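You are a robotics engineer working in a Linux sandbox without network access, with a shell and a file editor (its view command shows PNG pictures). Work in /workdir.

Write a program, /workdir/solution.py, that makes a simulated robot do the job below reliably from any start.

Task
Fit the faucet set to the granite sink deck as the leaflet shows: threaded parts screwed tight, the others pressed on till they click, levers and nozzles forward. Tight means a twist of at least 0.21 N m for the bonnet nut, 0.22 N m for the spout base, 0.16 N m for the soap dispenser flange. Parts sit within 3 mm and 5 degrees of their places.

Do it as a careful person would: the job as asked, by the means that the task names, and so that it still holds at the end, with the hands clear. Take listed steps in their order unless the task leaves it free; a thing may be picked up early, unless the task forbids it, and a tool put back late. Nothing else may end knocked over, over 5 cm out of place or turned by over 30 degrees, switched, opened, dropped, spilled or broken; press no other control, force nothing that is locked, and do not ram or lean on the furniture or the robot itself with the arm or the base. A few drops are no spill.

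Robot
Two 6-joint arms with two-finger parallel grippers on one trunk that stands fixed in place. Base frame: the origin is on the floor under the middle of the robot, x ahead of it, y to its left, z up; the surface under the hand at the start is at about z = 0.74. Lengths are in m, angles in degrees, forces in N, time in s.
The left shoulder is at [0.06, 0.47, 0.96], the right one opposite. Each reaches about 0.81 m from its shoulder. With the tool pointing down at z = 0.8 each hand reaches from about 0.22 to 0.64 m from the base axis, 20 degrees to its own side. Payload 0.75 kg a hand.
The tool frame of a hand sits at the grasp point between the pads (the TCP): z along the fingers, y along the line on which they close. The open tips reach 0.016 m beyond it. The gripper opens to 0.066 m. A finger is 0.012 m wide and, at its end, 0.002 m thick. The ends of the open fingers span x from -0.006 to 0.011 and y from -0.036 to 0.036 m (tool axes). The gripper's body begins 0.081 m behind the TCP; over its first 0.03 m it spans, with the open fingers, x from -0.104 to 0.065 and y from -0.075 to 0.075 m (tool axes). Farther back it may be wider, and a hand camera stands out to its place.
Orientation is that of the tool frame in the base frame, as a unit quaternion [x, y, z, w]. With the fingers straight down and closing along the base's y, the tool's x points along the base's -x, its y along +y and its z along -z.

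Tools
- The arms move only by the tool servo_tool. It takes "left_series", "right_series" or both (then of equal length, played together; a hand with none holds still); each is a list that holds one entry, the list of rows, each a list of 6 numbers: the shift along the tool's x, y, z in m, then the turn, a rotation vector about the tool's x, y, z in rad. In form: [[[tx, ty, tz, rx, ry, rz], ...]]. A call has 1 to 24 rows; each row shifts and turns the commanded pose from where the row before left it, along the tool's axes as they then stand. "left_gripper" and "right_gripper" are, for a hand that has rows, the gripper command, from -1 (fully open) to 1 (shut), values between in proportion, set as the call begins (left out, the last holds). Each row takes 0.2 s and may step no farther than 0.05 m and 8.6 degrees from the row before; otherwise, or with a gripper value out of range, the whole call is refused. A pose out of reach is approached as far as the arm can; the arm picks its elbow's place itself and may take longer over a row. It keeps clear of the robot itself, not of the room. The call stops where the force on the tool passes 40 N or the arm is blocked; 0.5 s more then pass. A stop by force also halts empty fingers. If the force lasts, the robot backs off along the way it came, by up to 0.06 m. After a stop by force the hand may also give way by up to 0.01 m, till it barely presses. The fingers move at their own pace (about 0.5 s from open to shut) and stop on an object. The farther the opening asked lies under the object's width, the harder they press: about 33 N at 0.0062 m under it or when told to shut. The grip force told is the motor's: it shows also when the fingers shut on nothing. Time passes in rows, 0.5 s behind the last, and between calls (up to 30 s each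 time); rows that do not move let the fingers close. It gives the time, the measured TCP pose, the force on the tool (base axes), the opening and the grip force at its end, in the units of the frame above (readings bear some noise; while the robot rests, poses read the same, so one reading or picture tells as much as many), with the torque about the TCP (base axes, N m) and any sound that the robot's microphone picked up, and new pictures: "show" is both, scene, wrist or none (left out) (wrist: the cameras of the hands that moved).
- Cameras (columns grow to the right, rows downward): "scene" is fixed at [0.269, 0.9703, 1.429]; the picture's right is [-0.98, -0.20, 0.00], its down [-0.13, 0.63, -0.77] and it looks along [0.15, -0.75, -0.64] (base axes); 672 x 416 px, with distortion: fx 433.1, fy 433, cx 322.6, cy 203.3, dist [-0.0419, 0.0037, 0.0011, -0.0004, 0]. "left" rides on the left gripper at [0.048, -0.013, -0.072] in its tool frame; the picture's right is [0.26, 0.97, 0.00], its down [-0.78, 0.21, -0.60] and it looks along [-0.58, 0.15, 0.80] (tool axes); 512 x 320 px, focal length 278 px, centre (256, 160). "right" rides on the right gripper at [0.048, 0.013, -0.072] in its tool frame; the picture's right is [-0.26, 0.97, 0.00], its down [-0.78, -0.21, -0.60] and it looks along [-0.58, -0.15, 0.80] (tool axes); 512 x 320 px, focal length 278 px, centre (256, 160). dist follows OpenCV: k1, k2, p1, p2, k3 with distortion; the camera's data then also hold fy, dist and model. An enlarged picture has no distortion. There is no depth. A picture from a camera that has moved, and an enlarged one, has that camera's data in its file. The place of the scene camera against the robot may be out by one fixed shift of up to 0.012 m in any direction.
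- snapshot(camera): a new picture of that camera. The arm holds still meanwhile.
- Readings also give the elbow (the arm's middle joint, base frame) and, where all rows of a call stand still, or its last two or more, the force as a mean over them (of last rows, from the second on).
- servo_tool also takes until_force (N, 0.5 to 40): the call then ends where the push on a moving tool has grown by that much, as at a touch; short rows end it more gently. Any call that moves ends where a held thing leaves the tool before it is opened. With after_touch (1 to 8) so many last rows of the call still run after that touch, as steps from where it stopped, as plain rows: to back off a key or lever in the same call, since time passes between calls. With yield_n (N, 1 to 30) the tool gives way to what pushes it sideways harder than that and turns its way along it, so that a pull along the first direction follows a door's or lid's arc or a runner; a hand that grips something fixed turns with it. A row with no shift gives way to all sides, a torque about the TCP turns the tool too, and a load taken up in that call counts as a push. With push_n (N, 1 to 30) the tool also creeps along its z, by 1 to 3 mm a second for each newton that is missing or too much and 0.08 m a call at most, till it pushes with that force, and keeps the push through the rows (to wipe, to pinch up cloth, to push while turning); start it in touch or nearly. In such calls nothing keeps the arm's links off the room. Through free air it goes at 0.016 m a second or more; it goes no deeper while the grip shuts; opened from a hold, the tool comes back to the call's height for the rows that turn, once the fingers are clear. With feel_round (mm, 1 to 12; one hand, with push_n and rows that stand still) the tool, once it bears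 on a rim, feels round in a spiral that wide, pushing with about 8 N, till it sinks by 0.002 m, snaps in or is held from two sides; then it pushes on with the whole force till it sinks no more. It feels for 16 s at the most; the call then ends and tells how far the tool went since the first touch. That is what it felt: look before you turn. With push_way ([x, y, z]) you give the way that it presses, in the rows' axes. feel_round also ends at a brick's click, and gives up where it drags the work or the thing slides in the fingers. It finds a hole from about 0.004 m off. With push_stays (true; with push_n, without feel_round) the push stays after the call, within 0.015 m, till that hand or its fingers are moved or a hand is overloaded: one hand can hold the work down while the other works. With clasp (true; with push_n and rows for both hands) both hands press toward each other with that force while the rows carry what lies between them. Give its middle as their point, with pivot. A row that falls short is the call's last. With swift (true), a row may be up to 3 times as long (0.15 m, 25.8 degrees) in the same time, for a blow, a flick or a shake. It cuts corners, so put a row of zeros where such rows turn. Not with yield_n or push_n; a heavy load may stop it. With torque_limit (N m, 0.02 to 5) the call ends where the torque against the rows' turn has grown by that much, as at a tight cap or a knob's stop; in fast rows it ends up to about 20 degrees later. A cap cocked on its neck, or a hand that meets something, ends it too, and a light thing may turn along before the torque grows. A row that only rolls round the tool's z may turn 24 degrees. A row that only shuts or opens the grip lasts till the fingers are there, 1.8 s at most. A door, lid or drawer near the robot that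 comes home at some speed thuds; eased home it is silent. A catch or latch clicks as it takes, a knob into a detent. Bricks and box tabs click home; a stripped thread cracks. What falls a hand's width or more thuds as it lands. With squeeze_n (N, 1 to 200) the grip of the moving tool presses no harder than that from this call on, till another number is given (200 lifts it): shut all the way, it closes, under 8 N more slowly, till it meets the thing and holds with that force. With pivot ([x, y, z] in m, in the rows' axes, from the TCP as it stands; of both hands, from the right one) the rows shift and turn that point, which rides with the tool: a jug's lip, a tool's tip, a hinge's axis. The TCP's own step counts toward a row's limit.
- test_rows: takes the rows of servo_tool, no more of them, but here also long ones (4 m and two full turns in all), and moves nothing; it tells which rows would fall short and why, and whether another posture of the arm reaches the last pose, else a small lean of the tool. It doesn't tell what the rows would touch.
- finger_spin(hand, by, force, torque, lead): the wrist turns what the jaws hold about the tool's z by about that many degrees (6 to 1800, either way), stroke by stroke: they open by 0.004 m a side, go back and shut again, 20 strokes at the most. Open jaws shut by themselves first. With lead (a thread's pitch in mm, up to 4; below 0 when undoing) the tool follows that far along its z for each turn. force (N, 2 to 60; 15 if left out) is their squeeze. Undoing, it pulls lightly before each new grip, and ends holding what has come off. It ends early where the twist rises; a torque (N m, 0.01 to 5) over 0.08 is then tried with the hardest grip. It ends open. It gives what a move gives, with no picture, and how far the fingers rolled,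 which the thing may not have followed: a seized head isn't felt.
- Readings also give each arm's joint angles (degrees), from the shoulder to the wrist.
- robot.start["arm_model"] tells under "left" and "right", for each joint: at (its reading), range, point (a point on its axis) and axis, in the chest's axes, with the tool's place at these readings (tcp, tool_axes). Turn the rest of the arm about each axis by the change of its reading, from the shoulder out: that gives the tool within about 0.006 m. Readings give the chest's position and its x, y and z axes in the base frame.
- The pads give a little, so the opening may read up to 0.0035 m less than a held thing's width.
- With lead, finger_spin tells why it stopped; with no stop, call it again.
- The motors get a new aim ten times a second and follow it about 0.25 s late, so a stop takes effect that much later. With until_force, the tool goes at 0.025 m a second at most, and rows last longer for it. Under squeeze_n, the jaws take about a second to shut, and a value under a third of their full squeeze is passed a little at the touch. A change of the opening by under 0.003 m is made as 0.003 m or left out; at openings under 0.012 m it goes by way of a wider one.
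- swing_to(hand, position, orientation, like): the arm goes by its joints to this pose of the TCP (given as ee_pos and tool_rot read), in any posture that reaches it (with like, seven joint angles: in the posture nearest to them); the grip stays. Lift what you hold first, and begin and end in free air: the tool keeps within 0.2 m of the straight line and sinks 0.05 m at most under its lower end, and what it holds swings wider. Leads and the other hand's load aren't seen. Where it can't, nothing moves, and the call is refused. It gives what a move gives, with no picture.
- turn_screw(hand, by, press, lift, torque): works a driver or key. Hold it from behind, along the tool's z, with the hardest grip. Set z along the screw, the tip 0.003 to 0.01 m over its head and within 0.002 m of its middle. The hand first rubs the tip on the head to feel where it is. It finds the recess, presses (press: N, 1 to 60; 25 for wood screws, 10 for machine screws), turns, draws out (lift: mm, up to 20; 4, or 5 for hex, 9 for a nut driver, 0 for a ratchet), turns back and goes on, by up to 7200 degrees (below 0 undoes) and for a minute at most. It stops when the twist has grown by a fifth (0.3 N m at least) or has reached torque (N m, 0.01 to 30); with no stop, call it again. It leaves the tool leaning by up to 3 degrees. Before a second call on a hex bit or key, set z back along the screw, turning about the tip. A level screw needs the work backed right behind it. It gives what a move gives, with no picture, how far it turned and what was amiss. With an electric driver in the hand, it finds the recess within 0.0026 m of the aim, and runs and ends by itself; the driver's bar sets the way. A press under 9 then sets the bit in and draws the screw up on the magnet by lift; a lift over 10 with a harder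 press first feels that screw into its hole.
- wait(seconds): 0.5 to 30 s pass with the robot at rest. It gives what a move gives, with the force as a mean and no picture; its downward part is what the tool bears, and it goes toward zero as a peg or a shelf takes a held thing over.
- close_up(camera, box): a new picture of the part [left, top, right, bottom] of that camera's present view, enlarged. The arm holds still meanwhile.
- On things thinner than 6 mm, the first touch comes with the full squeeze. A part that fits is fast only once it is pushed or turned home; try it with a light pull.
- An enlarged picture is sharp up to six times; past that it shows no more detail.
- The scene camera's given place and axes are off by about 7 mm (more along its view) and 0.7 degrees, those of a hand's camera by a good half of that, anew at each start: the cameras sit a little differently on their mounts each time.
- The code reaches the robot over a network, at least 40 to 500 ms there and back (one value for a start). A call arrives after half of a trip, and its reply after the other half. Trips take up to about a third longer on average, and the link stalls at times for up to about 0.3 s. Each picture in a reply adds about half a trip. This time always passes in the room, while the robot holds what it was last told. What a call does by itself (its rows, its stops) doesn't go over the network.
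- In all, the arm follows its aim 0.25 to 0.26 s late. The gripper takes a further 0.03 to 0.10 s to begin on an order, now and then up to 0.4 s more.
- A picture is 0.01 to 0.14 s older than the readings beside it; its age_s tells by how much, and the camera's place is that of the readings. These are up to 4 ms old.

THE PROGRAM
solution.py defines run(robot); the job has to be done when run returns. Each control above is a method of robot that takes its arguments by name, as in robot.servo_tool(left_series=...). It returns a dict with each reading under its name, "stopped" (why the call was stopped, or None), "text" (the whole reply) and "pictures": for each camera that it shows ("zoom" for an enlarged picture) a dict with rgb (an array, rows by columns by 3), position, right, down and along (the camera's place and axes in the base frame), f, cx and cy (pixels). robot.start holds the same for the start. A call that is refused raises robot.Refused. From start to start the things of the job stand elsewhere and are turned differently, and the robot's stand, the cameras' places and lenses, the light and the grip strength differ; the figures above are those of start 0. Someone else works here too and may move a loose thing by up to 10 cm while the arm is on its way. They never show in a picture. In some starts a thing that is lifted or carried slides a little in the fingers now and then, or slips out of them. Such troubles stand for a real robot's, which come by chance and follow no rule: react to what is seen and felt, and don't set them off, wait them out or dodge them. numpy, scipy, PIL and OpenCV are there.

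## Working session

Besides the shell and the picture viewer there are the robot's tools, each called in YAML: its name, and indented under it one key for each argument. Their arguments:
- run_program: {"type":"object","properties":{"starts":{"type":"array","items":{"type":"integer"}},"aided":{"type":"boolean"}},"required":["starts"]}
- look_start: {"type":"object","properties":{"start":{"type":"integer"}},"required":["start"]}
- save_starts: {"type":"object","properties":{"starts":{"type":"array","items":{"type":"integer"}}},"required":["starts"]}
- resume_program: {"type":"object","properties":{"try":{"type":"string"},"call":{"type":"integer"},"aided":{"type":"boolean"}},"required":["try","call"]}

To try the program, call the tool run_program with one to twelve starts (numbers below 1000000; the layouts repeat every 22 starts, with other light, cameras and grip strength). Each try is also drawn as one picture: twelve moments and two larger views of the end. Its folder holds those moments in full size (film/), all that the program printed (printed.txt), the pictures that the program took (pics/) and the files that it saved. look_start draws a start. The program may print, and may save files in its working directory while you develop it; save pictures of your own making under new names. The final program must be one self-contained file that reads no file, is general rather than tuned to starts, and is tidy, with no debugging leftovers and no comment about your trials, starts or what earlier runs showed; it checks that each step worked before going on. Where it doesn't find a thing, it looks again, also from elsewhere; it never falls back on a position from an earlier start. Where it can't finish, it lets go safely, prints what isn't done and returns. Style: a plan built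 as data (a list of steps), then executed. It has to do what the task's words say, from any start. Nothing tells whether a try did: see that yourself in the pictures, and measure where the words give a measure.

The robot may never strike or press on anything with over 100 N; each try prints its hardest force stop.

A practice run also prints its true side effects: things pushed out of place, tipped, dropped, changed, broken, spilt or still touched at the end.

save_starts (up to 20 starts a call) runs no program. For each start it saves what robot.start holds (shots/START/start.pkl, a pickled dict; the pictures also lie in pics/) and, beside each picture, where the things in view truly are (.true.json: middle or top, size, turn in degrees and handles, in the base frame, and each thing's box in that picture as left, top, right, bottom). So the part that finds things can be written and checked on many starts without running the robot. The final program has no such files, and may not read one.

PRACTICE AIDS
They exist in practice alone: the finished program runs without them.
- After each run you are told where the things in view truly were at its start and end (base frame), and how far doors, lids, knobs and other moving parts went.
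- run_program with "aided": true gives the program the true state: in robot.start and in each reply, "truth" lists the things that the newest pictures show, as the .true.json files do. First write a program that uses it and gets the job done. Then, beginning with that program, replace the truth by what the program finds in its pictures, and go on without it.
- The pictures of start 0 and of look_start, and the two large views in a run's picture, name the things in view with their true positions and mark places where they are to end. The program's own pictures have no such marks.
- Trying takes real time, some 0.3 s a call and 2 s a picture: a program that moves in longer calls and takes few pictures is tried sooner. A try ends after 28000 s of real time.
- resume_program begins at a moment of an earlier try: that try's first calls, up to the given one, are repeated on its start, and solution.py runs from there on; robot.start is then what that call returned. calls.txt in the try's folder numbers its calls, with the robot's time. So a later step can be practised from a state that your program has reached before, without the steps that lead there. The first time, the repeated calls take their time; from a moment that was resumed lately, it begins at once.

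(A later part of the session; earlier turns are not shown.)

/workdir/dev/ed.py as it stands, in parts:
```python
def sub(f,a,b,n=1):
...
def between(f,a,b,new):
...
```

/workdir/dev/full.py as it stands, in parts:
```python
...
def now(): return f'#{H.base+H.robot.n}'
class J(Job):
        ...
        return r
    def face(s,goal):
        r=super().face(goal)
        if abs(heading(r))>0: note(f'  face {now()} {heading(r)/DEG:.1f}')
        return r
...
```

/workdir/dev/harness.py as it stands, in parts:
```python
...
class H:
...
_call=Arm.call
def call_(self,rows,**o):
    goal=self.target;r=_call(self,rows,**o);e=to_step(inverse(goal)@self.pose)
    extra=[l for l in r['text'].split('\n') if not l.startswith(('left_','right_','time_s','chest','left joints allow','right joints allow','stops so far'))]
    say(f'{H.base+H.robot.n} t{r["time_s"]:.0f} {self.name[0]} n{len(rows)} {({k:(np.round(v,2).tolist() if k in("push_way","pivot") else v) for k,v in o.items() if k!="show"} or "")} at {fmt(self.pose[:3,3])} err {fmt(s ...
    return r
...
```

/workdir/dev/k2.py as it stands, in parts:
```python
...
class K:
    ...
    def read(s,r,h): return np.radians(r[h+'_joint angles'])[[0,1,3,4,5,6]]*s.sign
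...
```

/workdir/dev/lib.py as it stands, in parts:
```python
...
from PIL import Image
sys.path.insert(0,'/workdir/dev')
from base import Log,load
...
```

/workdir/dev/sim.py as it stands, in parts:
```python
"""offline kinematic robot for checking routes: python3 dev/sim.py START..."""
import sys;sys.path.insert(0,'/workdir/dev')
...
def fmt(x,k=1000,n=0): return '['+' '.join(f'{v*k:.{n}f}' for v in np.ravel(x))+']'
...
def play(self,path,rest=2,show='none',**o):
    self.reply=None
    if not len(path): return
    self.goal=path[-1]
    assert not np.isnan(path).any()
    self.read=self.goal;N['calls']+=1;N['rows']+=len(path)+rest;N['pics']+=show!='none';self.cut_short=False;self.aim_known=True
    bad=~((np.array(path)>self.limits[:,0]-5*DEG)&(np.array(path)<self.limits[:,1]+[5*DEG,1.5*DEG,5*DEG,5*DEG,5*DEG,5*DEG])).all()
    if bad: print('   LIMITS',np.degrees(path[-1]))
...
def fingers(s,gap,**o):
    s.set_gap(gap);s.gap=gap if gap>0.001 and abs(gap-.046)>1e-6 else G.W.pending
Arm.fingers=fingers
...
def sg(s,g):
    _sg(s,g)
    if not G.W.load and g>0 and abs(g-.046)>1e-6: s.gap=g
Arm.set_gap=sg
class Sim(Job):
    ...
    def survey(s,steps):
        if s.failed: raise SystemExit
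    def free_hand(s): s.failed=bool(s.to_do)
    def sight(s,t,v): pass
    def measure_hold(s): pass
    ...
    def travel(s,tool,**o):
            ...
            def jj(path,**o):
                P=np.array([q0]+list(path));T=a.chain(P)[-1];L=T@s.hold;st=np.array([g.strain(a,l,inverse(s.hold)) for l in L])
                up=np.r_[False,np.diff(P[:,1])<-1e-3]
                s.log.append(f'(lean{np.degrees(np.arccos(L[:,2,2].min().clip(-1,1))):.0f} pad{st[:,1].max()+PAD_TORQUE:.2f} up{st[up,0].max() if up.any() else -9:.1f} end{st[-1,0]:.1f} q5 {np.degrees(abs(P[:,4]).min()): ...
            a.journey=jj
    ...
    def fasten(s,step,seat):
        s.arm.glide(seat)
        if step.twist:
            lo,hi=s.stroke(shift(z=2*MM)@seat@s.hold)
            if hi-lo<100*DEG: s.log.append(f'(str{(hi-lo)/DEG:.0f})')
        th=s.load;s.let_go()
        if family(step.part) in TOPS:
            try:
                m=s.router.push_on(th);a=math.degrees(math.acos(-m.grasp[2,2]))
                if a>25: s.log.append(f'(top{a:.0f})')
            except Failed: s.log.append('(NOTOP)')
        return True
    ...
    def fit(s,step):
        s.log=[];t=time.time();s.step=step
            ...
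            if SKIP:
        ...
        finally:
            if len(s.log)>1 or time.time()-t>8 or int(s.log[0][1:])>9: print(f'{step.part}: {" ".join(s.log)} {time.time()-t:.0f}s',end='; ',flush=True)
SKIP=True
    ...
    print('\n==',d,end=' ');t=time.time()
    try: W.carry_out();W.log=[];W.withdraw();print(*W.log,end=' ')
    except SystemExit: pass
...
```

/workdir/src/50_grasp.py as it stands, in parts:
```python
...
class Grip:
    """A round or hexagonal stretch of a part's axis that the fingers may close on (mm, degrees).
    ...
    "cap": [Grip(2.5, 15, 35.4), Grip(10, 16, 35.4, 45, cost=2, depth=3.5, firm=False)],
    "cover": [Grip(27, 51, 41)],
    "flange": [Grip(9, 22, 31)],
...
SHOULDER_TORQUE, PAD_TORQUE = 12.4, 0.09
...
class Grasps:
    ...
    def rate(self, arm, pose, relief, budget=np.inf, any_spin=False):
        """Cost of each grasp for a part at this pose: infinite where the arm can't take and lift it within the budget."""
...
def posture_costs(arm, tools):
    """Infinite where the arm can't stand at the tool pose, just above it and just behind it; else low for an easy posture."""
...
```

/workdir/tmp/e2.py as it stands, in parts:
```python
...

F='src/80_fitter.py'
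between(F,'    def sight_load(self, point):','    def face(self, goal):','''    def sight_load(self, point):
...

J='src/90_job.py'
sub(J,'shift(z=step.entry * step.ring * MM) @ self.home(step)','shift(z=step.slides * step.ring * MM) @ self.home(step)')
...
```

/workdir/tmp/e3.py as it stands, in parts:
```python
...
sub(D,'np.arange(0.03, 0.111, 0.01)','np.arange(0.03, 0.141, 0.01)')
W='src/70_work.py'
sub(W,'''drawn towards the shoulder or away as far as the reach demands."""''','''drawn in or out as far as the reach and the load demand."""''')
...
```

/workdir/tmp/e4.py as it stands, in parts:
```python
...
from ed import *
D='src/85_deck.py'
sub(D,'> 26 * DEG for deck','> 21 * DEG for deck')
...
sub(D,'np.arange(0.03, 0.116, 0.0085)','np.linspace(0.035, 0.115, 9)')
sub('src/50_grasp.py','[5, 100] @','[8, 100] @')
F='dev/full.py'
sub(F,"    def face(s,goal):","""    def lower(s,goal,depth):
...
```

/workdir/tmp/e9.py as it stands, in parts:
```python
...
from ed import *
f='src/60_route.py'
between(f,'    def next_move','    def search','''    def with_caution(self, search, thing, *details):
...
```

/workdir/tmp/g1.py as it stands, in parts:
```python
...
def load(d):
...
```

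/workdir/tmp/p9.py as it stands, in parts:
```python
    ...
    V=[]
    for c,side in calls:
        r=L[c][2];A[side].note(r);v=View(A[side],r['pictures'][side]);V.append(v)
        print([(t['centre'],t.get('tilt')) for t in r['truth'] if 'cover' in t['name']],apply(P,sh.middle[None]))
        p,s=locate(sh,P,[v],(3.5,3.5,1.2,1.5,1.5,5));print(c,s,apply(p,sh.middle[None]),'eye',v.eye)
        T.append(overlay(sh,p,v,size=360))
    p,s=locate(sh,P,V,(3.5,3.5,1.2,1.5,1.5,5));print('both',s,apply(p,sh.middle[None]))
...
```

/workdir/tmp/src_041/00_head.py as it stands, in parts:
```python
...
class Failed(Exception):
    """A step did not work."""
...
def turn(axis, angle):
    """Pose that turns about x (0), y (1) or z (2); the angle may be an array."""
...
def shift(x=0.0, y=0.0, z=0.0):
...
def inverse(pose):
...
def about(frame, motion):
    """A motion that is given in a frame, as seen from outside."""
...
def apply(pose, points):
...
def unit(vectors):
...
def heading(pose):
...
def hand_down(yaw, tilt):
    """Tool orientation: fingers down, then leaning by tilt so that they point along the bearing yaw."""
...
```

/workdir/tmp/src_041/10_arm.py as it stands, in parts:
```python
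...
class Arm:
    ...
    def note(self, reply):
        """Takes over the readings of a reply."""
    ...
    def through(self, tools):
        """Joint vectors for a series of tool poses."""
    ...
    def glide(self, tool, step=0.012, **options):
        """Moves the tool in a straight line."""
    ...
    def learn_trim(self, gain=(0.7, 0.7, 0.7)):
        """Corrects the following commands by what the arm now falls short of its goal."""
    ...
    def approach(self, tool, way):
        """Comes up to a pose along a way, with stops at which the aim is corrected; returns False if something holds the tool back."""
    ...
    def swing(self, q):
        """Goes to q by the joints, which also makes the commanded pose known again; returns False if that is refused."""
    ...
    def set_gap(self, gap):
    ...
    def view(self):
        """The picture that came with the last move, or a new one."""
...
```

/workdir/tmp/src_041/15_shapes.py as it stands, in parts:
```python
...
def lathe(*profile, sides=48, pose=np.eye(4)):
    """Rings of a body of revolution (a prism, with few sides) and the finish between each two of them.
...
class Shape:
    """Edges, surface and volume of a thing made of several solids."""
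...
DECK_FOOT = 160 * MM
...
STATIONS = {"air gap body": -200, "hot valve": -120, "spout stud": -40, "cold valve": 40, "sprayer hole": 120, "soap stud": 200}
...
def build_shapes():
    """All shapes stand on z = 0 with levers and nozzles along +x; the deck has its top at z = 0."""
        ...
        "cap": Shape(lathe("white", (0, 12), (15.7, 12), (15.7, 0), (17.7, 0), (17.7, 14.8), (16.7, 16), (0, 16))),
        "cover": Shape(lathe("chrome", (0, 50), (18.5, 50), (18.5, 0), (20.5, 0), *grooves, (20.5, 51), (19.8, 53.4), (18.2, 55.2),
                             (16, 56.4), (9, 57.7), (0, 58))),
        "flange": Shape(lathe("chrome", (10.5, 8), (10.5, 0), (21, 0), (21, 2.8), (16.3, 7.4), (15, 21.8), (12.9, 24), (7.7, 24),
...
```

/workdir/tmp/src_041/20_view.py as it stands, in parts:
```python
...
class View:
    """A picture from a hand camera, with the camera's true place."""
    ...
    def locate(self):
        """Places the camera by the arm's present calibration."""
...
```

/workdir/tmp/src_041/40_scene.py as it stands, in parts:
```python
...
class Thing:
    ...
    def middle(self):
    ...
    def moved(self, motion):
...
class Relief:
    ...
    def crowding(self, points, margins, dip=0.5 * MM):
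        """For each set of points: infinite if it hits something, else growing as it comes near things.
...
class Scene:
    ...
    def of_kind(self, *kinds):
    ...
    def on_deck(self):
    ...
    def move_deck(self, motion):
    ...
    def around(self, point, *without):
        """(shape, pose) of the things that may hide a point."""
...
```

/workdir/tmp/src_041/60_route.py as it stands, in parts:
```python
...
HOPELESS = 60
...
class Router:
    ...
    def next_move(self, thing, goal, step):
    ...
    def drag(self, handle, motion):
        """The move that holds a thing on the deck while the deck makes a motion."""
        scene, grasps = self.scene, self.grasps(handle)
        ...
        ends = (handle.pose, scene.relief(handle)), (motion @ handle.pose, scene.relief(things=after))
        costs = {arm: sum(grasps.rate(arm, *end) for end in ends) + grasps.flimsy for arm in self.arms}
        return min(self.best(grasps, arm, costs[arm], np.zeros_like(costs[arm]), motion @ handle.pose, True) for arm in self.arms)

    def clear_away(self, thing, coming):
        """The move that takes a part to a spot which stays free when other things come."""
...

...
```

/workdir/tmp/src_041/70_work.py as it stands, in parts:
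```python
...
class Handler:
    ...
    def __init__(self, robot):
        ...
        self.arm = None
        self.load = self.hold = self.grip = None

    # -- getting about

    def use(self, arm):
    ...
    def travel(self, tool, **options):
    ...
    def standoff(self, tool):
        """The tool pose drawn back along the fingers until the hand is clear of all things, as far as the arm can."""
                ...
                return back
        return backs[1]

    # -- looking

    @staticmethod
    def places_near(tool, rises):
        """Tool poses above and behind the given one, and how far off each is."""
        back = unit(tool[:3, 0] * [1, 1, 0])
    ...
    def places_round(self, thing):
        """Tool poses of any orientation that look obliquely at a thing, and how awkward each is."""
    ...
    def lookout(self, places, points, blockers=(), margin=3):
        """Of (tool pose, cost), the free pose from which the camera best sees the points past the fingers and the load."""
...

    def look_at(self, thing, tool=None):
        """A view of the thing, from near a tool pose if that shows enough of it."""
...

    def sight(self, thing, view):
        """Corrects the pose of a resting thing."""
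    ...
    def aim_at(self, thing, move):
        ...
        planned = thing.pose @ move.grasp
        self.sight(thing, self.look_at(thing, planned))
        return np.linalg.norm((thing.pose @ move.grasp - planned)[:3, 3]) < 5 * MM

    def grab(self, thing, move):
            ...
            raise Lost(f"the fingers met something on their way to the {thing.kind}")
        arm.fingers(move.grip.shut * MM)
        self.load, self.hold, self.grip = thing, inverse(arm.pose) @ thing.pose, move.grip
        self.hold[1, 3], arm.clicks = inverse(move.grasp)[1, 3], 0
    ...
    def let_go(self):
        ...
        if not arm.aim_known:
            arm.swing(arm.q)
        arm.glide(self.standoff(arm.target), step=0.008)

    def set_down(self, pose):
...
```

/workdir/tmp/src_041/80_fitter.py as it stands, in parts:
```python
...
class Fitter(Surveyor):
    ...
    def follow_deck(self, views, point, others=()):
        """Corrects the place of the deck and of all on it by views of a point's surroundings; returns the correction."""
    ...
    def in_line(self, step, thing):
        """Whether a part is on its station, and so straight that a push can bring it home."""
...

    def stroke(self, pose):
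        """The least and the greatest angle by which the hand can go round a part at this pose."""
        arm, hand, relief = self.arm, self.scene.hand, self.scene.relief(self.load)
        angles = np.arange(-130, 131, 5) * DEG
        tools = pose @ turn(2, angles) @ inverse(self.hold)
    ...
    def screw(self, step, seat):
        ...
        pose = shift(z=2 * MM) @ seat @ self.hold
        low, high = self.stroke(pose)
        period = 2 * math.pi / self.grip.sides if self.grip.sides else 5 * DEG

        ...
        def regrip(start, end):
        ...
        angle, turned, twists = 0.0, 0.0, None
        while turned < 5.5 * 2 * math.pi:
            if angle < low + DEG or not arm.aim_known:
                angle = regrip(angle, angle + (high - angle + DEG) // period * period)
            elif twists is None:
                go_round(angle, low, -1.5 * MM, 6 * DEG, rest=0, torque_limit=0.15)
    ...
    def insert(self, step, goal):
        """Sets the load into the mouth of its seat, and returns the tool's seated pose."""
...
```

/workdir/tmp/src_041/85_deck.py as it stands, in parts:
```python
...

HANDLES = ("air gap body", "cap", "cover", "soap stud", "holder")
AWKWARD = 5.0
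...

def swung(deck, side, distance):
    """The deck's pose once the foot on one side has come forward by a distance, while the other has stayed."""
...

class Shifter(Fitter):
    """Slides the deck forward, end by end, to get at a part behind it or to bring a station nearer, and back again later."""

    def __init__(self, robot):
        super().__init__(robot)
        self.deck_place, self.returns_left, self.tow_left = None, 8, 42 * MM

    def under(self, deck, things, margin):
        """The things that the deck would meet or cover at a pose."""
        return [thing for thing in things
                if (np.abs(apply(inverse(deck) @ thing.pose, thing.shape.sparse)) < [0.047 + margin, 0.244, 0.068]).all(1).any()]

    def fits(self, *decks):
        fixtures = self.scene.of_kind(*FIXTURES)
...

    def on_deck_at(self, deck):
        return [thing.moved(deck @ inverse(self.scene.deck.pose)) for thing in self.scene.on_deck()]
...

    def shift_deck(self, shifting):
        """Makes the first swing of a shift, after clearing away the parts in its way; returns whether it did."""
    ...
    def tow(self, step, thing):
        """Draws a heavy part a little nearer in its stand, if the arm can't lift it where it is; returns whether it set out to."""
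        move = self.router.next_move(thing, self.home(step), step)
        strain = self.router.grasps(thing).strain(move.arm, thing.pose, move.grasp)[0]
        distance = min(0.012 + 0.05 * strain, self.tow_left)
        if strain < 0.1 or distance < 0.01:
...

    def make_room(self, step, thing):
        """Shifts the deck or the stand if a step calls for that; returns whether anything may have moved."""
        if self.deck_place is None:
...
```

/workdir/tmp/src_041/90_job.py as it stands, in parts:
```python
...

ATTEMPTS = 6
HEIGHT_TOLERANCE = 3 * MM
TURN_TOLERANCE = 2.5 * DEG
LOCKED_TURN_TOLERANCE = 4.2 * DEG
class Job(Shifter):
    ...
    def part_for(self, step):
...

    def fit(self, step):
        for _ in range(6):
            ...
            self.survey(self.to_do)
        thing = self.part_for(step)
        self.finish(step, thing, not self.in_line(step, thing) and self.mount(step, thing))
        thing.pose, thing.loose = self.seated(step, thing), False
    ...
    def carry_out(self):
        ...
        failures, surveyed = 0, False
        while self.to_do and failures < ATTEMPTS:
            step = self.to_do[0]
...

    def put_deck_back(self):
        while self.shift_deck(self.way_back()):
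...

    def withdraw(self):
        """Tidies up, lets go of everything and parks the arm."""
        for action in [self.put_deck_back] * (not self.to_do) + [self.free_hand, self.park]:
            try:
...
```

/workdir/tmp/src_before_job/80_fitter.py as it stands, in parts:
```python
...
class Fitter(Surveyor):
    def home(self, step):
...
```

```bash
cd /workdir; for s in 22 26 29 34 41; do echo == $s; grep -v "MOVED\|^FIND\|sighted\|lower" runs/041_start$s/steps.txt | awk '/^STEP/{if(n>4)printf "%s\n",l; l=$2" "$3" "$(NF)":"; n=0; next} {n++; x=$0; gsub(/^ +/,"",x); split(x,a," "); if(a[1]=="grab") l=l" g"a[3]a[5]; else if(a[1]=="enter") l=l" e"a[4]; else if(a[1]=="check") l=l" c"a[4]"/"a[6]; else if(a[1]=="screw") l=l" s"a[4]"/"a[6]; else l=l" "a[1]} END{print l}' | cut -c1-330; done; grep -h "^STEP" runs/041_start26/steps.txt | awk '{printf "%s:%s ",$2,$NF}'
```

```text
== 22
18 sprayer t2422: gl10 e7 c0.2/-80.3 gl0 c-0.1/-1.0
19 spout t2551: gr3 DRAG gl4 e7 c-2.6/-3.1 gr3 DRAG LEFT
== 26
12 cap t1738: gr3 gl3 gr1 DRAG gr1 DRAG gl10 gl1 e5 c2.5/0.0
13 cover t2234: gr1 DRAG gr1 DRAG gr1 DRAG gl7 e7 c0.4/0.0
15 holder t3049: gl1 e15 NOT c1.9/0.0 again c0.7/0.0
18 sprayer t3300: gl12 e7 c-0.1/78.8 gr6 c0.7/13.3 gl3 c0.6/-1.0
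19 spout t3468: gl7 TOW gl7 TOW gl5 e7 c-0.6/-1.3 LEFT
== 29
18 sprayer t2413: gl15 gr11 e7 c-1.4/83.2 gr1 c-1.0/-4.7 gr1 c-1.3/0.7
19 spout t2615: gl1 DRAG gl6 e6 c-1.4/-2.7 gl1 DRAG gl1 DRAG gl1 DRAG LEFT
== 34
3 spout t375: gl5 gr1 e6 s58/0.39 c-0.3/0.0
4 nut t604: gr3 gl3 gr4 gl3 gl4 gr4 gl0 DRAG gr1 DRAG gr1 DRAG gr5 e9 s77/0.37 c-0.2/0.0
9 hot t1884: gl2 e6 c0.3/14.6 gl1 e14 c0.1/0.7
13 cover t2875: TROUBLE LEFT
== 41
9 hot t2133: gl1 e6 c0.3/16.0 gl1 e7 c0.3/0.8
10 blue t2254: gr2 e6 NOT c-0.3/0.0 again c-0.9/0.0
13 cover t2477: TROUBLE FREE FREE FREE FREE LEFT
0:t212 1:t322 2:t430 3:t543 3:t676 4:t900 5:t1110 6:t1312 7:t1370 8:t1434 9:t1489 10:t1550 11:t1643 12:t1738 13:t2234 14:t2826 15:t3049 16:t3151 17:t3227 18:t3300 19:t3468 
```

```bash
cd /workdir; o(){ awk -v a=$2 -v b=$3 '$2 ~ /^t[0-9]/{n=$1} n>=a && n<=b' runs/041_start$1/out.txt | sed -E 's/T\[[^]]*\] //; s/\] \[[^]]*\] F/] F/' | cut -c1-${4:-150}; }; o 26 811 815 170; o 26 902 906 170; echo; o 29 1236 1236 250; o 29 1277 1281 170; grep -c . runs/041_start29/out.txt; grep "heard" runs/041_start29/out.txt | tail -4 | sed -E 's/ at .*heard/ heard/' | cut -c1-100; grep "DRAG\|grab.*\(stud\|body\|cap\|holder\)" runs/041_start26/steps.txt | cut -c1-100;  grep -h "DRAG" -B1 runs/041_start34/steps.txt | cut -c1-100
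```

```text
811 t2256 r n2  at [453.7 -29.6 828.0] err [1.0 -0.2 -0.5] F[-8 -10 1] gap 19.8 
812 t2259 r n6  at [463.2 -26.5 827.1] err [-90.2 16.5 -1.2] F[-16 -8 4] gap 16.3 
813 t2260 r n24  at [482.7 -34.2 828.0] err [-70.7 8.8 -0.3] F[-3 -3 -1] gap 0.0 stopped in row 3 (right hand): the held thing left the tool; the commanded pose is now th
814 t2262 r n5  at [487.6 -29.7 837.4] err [4.9 4.5 9.4] F[-7 -8 -0] gap 0.0 
815 t2264 r n3  at [490.8 -26.8 843.8] err [3.1 2.9 15.8] F[-8 -10 0] gap 0.0 
902 t2593 r n4  at [452.8 -29.9 826.2] err [-0.1 -0.3 -2.4] F[-7 -9 2] gap 35.8 
903 t2594 r n2  at [453.5 -29.9 826.3] err [0.6 -0.3 -2.2] F[-6 -6 4] gap 19.8 
904 t2597 r n6  at [456.6 -29.0 825.7] err [-97.7 14.3 -2.7] F[-24 -16 8] gap 19.8 
905 t2602 r n24  at [545.5 -39.2 825.8] err [-8.7 4.1 -2.6] F[-20 -13 4] gap 19.8 
906 t2604 r n5  at [548.6 -39.2 826.0] err [-5.6 4.1 -2.4] F[-26 -16 5] gap 19.8 

1236 t2916 l n13  at [493.6 115.8 855.1] err [-100.6 -25.9 -2.4] F[-22 3 3] gap 34.5 heard: pop
1277 t3057 l n2  at [468.3 120.4 857.7] err [1.7 -0.8 0.8] F[-5 5 2] gap 42.3 
1278 t3060 l n13  at [502.8 124.2 853.9] err [-90.9 -17.1 -3.0] F[-14 4 -0] gap 35.7 
1279 t3066 l n24  at [593.9 141.1 856.1] err [0.2 -0.2 -0.8] F[-0 -0 -1] gap 0.0 stopped in row 23 (left hand): the held thing left the tool; the commanded pose is now th
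1280 t3068 l n5  at [595.5 142.8 857.1] err [1.6 1.7 1.0] F[-4 2 -2] gap 0.0 
1281 t3069 l n3  at [596.6 143.3 857.7] err [1.1 0.5 1.6] F[-5 3 -1] gap 0.0 
1711
1071 t2405 r n3  heard: snap
1155 t2656 l n10  heard: pop
1224 t2889 l n3  heard: snap
1236 t2916 l n13  heard: pop
  grab #664 l cost 3 grip holder 23/9.0 tilt 15 at [457 39 760] > [354 82]
  grab #680 r cost 1 grip soap stud 4/9.0 tilt 30 at [556 -32 814]
  DRAG #690 1 [-33.8 3.4] -12.2 True
  grab #724 r cost 1 grip soap stud 4/9.0 tilt 20 at [484 -33 814]
  DRAG #734 1 [-13.6 3.2] -5.0 True
  grab #764 l cost 10 grip cap 10/3.5 tilt 30 at [648 133 746] > [324 -92]
  grab #779 l cost 1 grip cap 2.5/9.0 tilt 20 at [324 -95 747]
  grab #806 r cost 1 grip soap stud 4/9.0 tilt 25 at [453 -29 814]
  DRAG #818 1 [44.8 -5.7] 16.2 True
  grab #853 r cost 1 grip soap stud 4/9.0 tilt 25 at [453 -29 814]
  DRAG #865 1 [45.2 -5.9] 16.4 True
  grab #898 r cost 1 grip soap stud 4/9.0 tilt 25 at [454 -29 814]
  DRAG #909 1 [45.0 -5.9] 16.3 True
  grab #1057 l cost 1 grip holder 23/9.0 tilt 25 at [354 83 760]
  grab #346 l cost 0 grip air gap body 12/9.0 tilt 20 at [557 113 824]
  DRAG #357 -1 [-53.0 -8.9] 19.3 True
--
  grab #390 r cost 1 grip soap stud 4/9.0 tilt 15 at [569 -279 815]
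  DRAG #400 1 [-13.4 -3.9] -5.0 True
--
  grab #433 r cost 1 grip soap stud 4/9.0 tilt 15 at [539 -290 815]
  DRAG #443 1 [-13.7 -2.7] -5.0 True
```

```bash
cd /workdir; ls runs/041_start26/film runs/041_start29/film | tr '\n' ' '; cat > tmp/pv.py <<'EOF'
import sys;sys.path.insert(0,'/workdir/dev')
from lib import *
sh=build_shapes();out=[]
for a in sys.argv[1:]:
    run,tag=a.split(':');S=pickle.load(open(sorted(glob.glob(f'/workdir/runs/{run}/snap_{tag}*'))[0],'rb'))
    im=np.full((420,700,3),255,np.uint8)
    for k,p,l in S['things']:
        P=apply(p,sh[k].surface[::3]);c=(200,0,0) if not l else (0,130,0) if k in FIXTURES else (0,0,220)
        im[np.clip(((.92-P[:,0])*560).astype(int),0,419),np.clip(((.66-P[:,1])*560).astype(int),0,699)]=c
        m=P.mean(0)
        if l: cv2.putText(im,k[:8],(int((.66-m[1])*560),int((.92-m[0])*560)),0,.35,(0,0,0),1)
    out.append(im)
Image.fromarray(np.hstack(out)).save('tmp/pv.png')
EOF
OMP_NUM_THREADS=1 python3 tmp/pv.py 041_start26:13_ 041_start29:19_
```

```text
runs/041_start26/film: 00_0s.png 01_77s.png 02_173s.png 03_391s.png 04_753s.png 05_1039s.png 06_1284s.png 07_1755s.png 08_2403s.png 09_2958s.png 10_3452s.png 11_3939s.png  runs/041_start29/film: 00_0s.png 01_75s.png 02_136s.png 03_311s.png 04_499s.png 05_866s.png 06_1066s.png 07_1465s.png 08_1805s.png 09_2463s.png 10_2876s.png 11_3344s.png 
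```

View /workdir/tmp/pv.png

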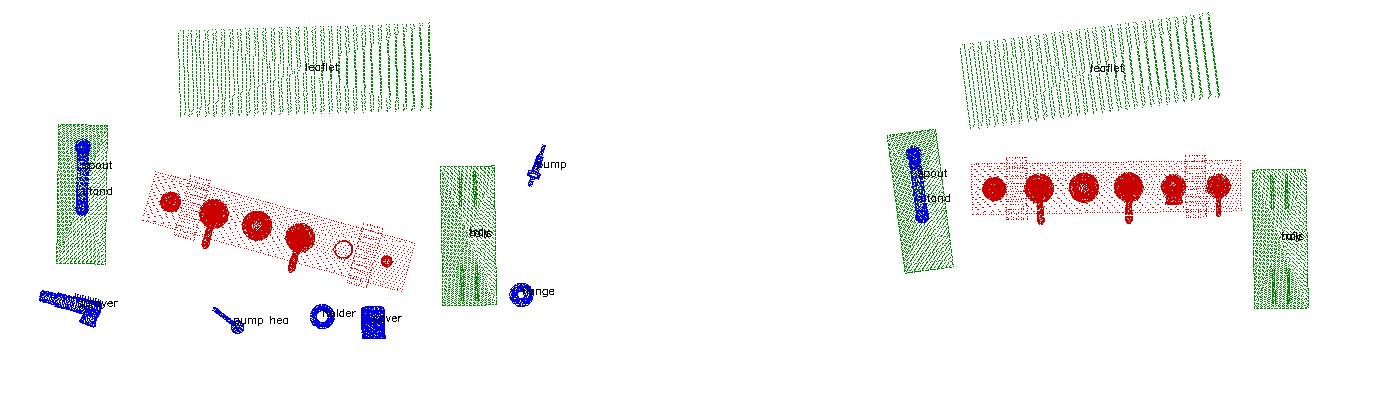

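```bash
cd /workdir
for s in 22 26 34 41; do grep "heard" runs/041_start$s/out.txt | sed -E 's/ t[0-9].*heard://' | tr '\n' ','; echo; done; grep -n "grooves" src/15_shapes.py | head -1
python3 - <<'EOF'
import json,glob
S={}
for f in glob.glob('/workdir/shots/*/pics/*.true.json'):
    d=json.load(open(f));d=d if isinstance(d,list) else d.get('things',d.get('truth'))
    for t in d: S.setdefault(t['name'],t.get('size'))
print(S)
EOF
cat > tmp/p10.py <<'EOF'
exec(open('/workdir/tmp/p9.py').read().split("    V=[]")[0]+"""    V=[]
    for c,side in calls:
        r=L[c][2];A[side].note(r);V.append(View(A[side],r['pictures'][side]))
    T.append((P,V))
""")
import re
src=open('/workdir/src/15_shapes.py').read();gl=[l for l in src.split('\n') if l.strip().startswith('grooves')][0].strip()
for R,Hh in ((20.5,58),(21,58),(21.5,58),(22,58),(21.5,59),(21.5,60),(22,60)):
    d=R-20.5;e=Hh-58;exec(gl.replace('20.5',str(R)))
    sh=Shape(lathe("chrome",(0,50),(18.5,50),(18.5,0),(R,0),*grooves,(R,51+e),(19.8+d,53.4+e),(18.2+d,55.2+e),(16+d,56.4+e),(9,57.7+e),(0,58+e)))
    o=[]
    for P,V in T:
        for vs in ([V[0]],[V[1]],V):
            p,s=locate(sh,P,vs,(3.5,3.5,1.2,1.5,1.5,5));o.append('%.2f%s'%(s,np.round((p-P)[:3,3]*1e3).astype(int)))
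    print(R,Hh,*o)
EOF
OMP_NUM_THREADS=1 python3 tmp/p10.py
```

```text
561 snap,589 snap,633 snap,657 snap,696 snap,733 snap,847 snap,926 snap,979 pop, pop,1040 snap,
531 snap,557 snap,599 snap,600 pop,601 snap,640 snap,798 snap,966 snap,1098 snap,1157 snap,1333 snap,
763 snap,796 snap,809 pop,835 snap,861 snap,885 snap,910 snap,
861 snap,892 snap,904 pop,922 snap,948 snap,949 pop,962 snap,1002 snap,1029 snap,
162:    grooves = [item for z in (13, 18, 23) for item in ((20.5, z), "groove", (20.5, z + 2), "chrome")]
{'granite sink deck': [0.48, 0.11, 0.102], 'red faucet cartridge': [0.023, 0.023, 0.056], 'handle escutcheon': [0.05, 0.05, 0.036], 'blue faucet cartridge': [0.023, 0.023, 0.056], 'spout gasket': [0.052, 0.052, 0.003], 'soap pump': [0.022, 0.022, 0.078], 'side sprayer': [0.03, 0.052, 0.111], 'bonnet nut': [0.032, 0.037, 0.016], 'hot lever handle': [0.03, 0.079, 0.032], 'red index button': [0.022, 0.022, 0.019], 'cold lever handle': [0.03, 0.079, 0.032], 'blue index button': [0.022, 0.022, 0.019], 'spout base': [0.052, 0.052, 0.04], 'gooseneck spout': [0.027, 0.136, 0.202], 'soap dispenser flange': [0.042, 0.04, 0.024]}
20.5 58 0.44[7 6 1] 0.61[-1  2  0] 0.41[1 0 1] 0.40[1 4 4] 0.20[-1  5  2] 0.29[1 5 3]
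21 58 0.40[8 7 0] 0.62[-1  1  2] 0.43[1 0 0] 0.40[0 4 3] 0.22[-1  5  2] 0.30[-1  4  2]
21.5 58 0.29[2 1 0] 0.65[0 1 0] 0.43[1 0 0] 0.43[-1  3  2] 0.22[-1  4  1] 0.32[-1  3  1]
22 58 0.38[ 8  8 -1] 0.63[ 1  0 -2] 0.43[ 1  1 -1] 0.44[-3  3  0] 0.23[-3  4  0] 0.32[-2  3  0]
21.5 59 0.38[ 8  8 -1] 0.65[0 1 0] 0.42[1 0 0] 0.42[-3  3  1] 0.23[-2  4  1] 0.31[-2  3  1]
21.5 60 0.31[6 7 1] 0.63[ 1  1 -2] 0.40[1 0 0] 0.40[-4  3  1] 0.23[-3  4  0] 0.30[-3  4  0]
22 60 0.30[4 6 0] 0.64[ 1  0 -2] 0.42[ 1  1 -1] 0.40[-2  3  0] 0.23[-5  4 -1] 0.27[-3  3  0]
```

```bash
cd /workdir; cat > tmp/e5.py <<'EOF'
import sys;sys.path.insert(0,'/workdir/dev')
from ed import *
S='src/15_shapes.py'
sub(S,'((20.5, z), "groove", (20.5, z + 2), "chrome")','((21.5, z), "groove", (21.5, z + 2), "chrome")')
sub(S,'''(20.5, 0), *grooves, (20.5, 51), (19.8, 53.4), (18.2, 55.2),
                             (16, 56.4), (9, 57.7), (0, 58))),''','''(21.5, 0), *grooves, (21.5, 51), (20.8, 53.4), (19.2, 55.2),
                             (17, 56.4), (9, 57.7), (0, 58))),''')
G='src/50_grasp.py'
sub(G,'Grip(27, 51, 41)','Grip(27, 51, 42.5, 58)')
sub(G,'shut=46','shut=46.5')
W='src/70_work.py'
sub(W,'''        self.load = self.hold = self.grip = None
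''','''        self.load = self.hold = self.grip = None
        self.second_looks = 0
''')
sub(W,'''        return backs[1]

''','''        return backs[1]

    def back_off(self):
        with contextlib.suppress(Failed):
            self.arm.glide(self.standoff(self.arm.target), step=0.008)

''')
sub(W,'''            arm.swing(arm.q)
        arm.glide(self.standoff(arm.target), step=0.008)
''','''            arm.swing(arm.q)
        self.back_off()
''')
between(W,'    def look_at(self, thing, tool=None):','    def sight(self','''    def look_at(self, thing, tool=None, steepness=0.0):
        """A view of the thing, from near a tool pose if that shows enough of it, and rather not flatter than a slope."""
        points, eye = apply(thing.pose, thing.shape.sparse), (inverse(self.arm.sample.tool) @ self.arm.sample.pose)[:, 3]
        places = self.places_round(thing) + (self.places_near(tool, (30, 50, 70, 100)) if tool is not None else [])
        places = [(place, cost + 2 * max(steepness - unit((place @ eye)[:3] - thing.middle)[2], 0)) for place, cost in places]
        self.arm.set_gap(GRIP_OPEN)
        self.travel(self.lookout(places, points[::len(points) // 60 + 1], self.scene.around(thing.middle, thing)), show="wrist")
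        return self.arm.view()

''')
sub(W,'''        self.sight(thing, self.look_at(thing, planned))
        return np.linalg.norm((thing.pose @ move.grasp - planned)[:3, 3]) < 5 * MM
''','''        self.sight(thing, self.look_at(thing, planned, 0.7 if abs(thing.pose[2, 2]) < 0.5 else 0.5))
        shifted = np.linalg.norm((thing.pose @ move.grasp - planned)[:3, 3]) > (5 + 3 * self.second_looks) * MM
        self.second_looks = self.second_looks + 1 if shifted else 0
        return not shifted
''')
sub(W,'''        arm.fingers(move.grip.shut * MM)
''','''        for gap in move.grip.shut + np.array([7, 3.5, 0]) if move.grip.shut else [0]:
            arm.fingers(gap * MM)
''')
F='src/80_fitter.py'
sub(F,'''    def stroke(self, pose):
        """The least and the greatest angle by which the hand can go round a part at this pose."""
        arm, hand, relief = self.arm, self.scene.hand, self.scene.relief(self.load)
''','''    def stroke(self, pose, caution):
        """The least and the greatest angle by which the hand can go round a part at this pose."""
        arm, hand, relief = self.arm, self.scene.hand, self.scene.relief(self.load, caution)
''')
sub(F,'''        low, high = self.stroke(pose)
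''','''        low, high = self.stroke(pose, 1)
        if high - low < 59 * DEG:
            low, high = self.stroke(pose, 0.33)
''')
sub(F,'''        while turned < 5.5 * 2 * math.pi:
            if angle < low + DEG or not arm.aim_known:
                angle = regrip(angle, angle + (high - angle + DEG) // period * period)
''','''        for _ in range(260 if high - low > 14 * DEG else 0):
            if turned > 5.5 * 2 * math.pi:
                break
            if angle < low + DEG or not arm.aim_known:
                flats = angle + (high - angle + DEG) // period * period
                angle = regrip(angle, flats if flats > low + DEG else high)
''')
R='src/60_route.py'
sub(R,'''        """The move that holds a thing on the deck while the deck makes a motion."""''',
'''        """The move that holds a stud while the deck makes a motion, best with one finger behind it."""''')
sub(R,'''        costs = {arm: sum(grasps.rate(arm, *end) for end in ends) + grasps.flimsy for arm in self.arms}
''','''        slip = 5 * (1 - np.abs((handle.pose @ grasps.poses)[..., :3, 1] @ unit((ends[1][0] - handle.pose)[:3, 3])))
        costs = {arm: sum(grasps.rate(arm, *end) for end in ends) + slip for arm in self.arms}
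''')
J='src/90_job.py'
sub(J,'''            arm.glide(self.standoff(arm.target), step=0.008)
''','''            self.back_off()
''')
sub(J,'ATTEMPTS = 6\n','ATTEMPTS = 6\nTIME_LIMIT = 5200\n')
sub(J,'while self.to_do and failures < ATTEMPTS:','while self.to_do and failures < ATTEMPTS and max(arm.reply["time_s"] for arm in self.arms) < TIME_LIMIT:')
between(J,'    def fit(self, step):','        thing = self.part_for(step)\n        self.finish','''    def make_room(self, step):
        """Shifts the deck or the stand if a step calls for that; returns whether anything may have moved.

        Before a stud that serves as a handle is covered, the needs of all later steps are looked after as well.
        """
        if self.tow(step, self.part_for(step)):
            return True
        coming = []
        for step in self.to_do if step.station in HANDLES.values() else [step]:
            for thing in [self.part_for(step)] if any(thing.loose for thing in self.scene.of_kind(step.part)) else ():
                if self.shift_deck(self.pull_for(thing, coming) or self.pull_near(step, thing)):
                    return True
                coming.append(Thing(thing.kind, thing.shape, self.home(step)))
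        return False

    def fit(self, step):
        for _ in range(6):
            if not self.make_room(step):
                break
            self.survey(self.to_do)
''')
between(J,'    def put_deck_back(self):','    def withdraw','')
sub(J,'[self.put_deck_back] * (not self.to_do)','[self.push_back] * (not self.to_do)')

D='src/85_deck.py'
between(D,'HANDLES =','def swung','''# The studs by which each end of the deck can be pulled. Parts that are clicked on would come off.
HANDLES = {-1: "air gap body", 1: "soap stud"}
AWKWARD = 5.0
ASTRAY = 40 * MM


''')
between(D,'class Shifter','    def under(','''class Shifter(Fitter):
    """Slides the deck forward, end by end, to get at a part behind it or to bring a station nearer, and back in the end."""

    def __init__(self, robot):
        super().__init__(robot)
        self.drawn, self.tow_left = np.eye(4), 42 * MM

    @property
    def deck_place(self):
        """Where the deck would be if it had not been pulled."""
        return self.first_place if self.first_place is not None else self.scene.deck.pose

''')
sub(D,'''        self.drawn, self.tow_left = np.eye(4), 42 * MM

    @property
    def deck_place(self):
        """Where the deck would be if it had not been pulled."""
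        return self.first_place if self.first_place is not None else self.scene.deck.pose
''','''        self.deck_place, self.tow_left = None, 42 * MM

    def survey(self, steps):
        super().survey(steps)
        if self.deck_place is None:
            self.deck_place = self.scene.deck.pose
''')
between(D,'    def on_deck_at(self','    def shift_deck(self','''    def on_deck_at(self, deck, coming=()):
        return [thing.moved(deck @ inverse(self.scene.deck.pose)) for thing in [*self.scene.on_deck(), *coming]]

    def handle(self, side):
        """The stud at one end of the deck, as long as it is bare."""
        stud = self.scene.of_kind(HANDLES[side])[0]
        return stud if sum(np.linalg.norm((thing.pose - stud.pose)[:2, 3]) < 0.01 for thing in self.scene.on_deck()) == 1 else None

    def pull_for(self, thing, coming):
        """The side to pull first, and the deck's pose then and in the end, to get at a part; None if that is not called for."""
        scene, grasps, deck = self.scene, self.router.grasps(thing), self.scene.deck.pose

        def awkwardness(pose):
            relief = scene.relief(thing, things=scene.of_kind(*FIXTURES) + self.on_deck_at(pose, coming))
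            return min(grasps.rate(arm, thing.pose, relief, 2 * AWKWARD).min() for arm in self.arms)

        if thing.middle[0] < deck[0, 3] + 0.05 or awkwardness(deck) < AWKWARD:
            return None
        enough = awkwardness(shift(-0.25) @ deck) + 1
        if awkwardness(deck) <= enough:
            return None
        pulls = itertools.combinations_with_replacement(np.arange(0, 0.121, 0.02), 2)
        for (short, long), side in itertools.product(sorted(pulls, key=lambda pull: sum(pull) + 0.6 * pull[1])[1:], (1, -1)):
            halfway = swung(deck, side, long)
            end = swung(halfway, -side, short)
            if self.handle(side) and (not short or self.handle(-side)) and self.fits(halfway, end) and awkwardness(end) < enough:
                return side, swung(halfway, side, 0.008), shift(-0.008) @ end
        return None

    def pull_near(self, step, thing):
        """Likewise, for a station that is too far out for the arm to lift its heavy part there."""
        grasps, deck, side = self.router.grasps(thing), self.scene.deck.pose, np.sign(STATIONS[step.station])
        if not grasps.weight or not self.handle(side):
            return None
        move = self.router.next_move(thing, self.home(step), step)

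        def strain(pose):
            return grasps.strain(move.arm, pose @ inverse(deck) @ move.pose, move.grasp)[0]

        poses = [pose for pose in (swung(deck, side, distance) for distance in np.arange(0.04, 0.101, 0.01))
                 if self.fits(pose) and (self.deck_place - pose)[0, 3] < 1.15 * ASTRAY]
        if not move.final or strain(deck) < 0.4 or not poses:
            return None
        pose = min(poses, key=lambda pose: max(strain(pose), 0))
        return side, pose, pose

    def swing_deck(self, side, angle):
        """Moves the tool along with one end of the deck as that swings by an angle."""
        arm, pivot = self.arm, self.scene.deck.pose @ shift(0, -side * DECK_FOOT)
        motions = about(pivot, turn(2, np.linspace(0, angle, int(abs(angle) / (0.6 * DEG)) + 2)[1:]))
        arm.play(arm.through(motions @ arm.target))
        arm.learn_trim((1, 1, 0))
        arm.play([arm.goal], rest=4)
        lag = shift(*(arm.pose - arm.target)[:2, 3])
        self.scene.move_deck(lag @ motions[-1])
        arm.trim = arm.trim * [0, 0, 1]
        arm.glide(lag @ arm.target)

    def drag(self, side, pose):
        """Takes the deck by the stud on one side, and swings it to a pose."""
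        deck, handle = self.scene.deck.pose, self.handle(side)
        move = self.router.drag(handle, pose @ inverse(deck))
        if move.cost >= HOPELESS:
            return False
        self.use(move.arm)
        self.follow_deck([self.look_at(handle, handle.pose @ move.grasp)], handle.middle)
        self.grab(handle, move)
        self.swing_deck(side, heading(inverse(deck) @ pose))
        self.let_go()
        return True

    def push_back(self):
        """Pushes the deck back with the fingertips, end by end, while it is astray."""
        scene, feet = self.scene, np.array([[0, DECK_FOOT, 0], [0, -DECK_FOOT, 0]])
        for _ in range(3):
            deck = scene.deck.pose
            astray = (apply(self.deck_place, feet) - apply(deck, feet))[:, 0]
            side = 1 - 2 * astray.argmax()
            back = swung(deck, side, min(0.01 - astray.max(), 0))
            if astray.mean() < 1.2 * ASTRAY or not self.fits(back):
                return
            edge = deck @ shift(-np.sign(deck[0, 0]) * 0.05, side * 0.205, -0.012) @ turn(2, math.pi * (deck[0, 0] < 0))
            arm, tool = self.router.nudge(edge, back @ inverse(deck))
            self.use(arm)
            self.follow_deck([self.look_at(scene.of_kind(HANDLES[side])[0], tool)], edge[:3, 3])
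            tool = scene.deck.pose @ inverse(deck) @ tool
            arm.fingers(0)
            self.travel(shift(-0.03) @ tool)
            arm.approach(tool, unit(edge[:3, 0]))
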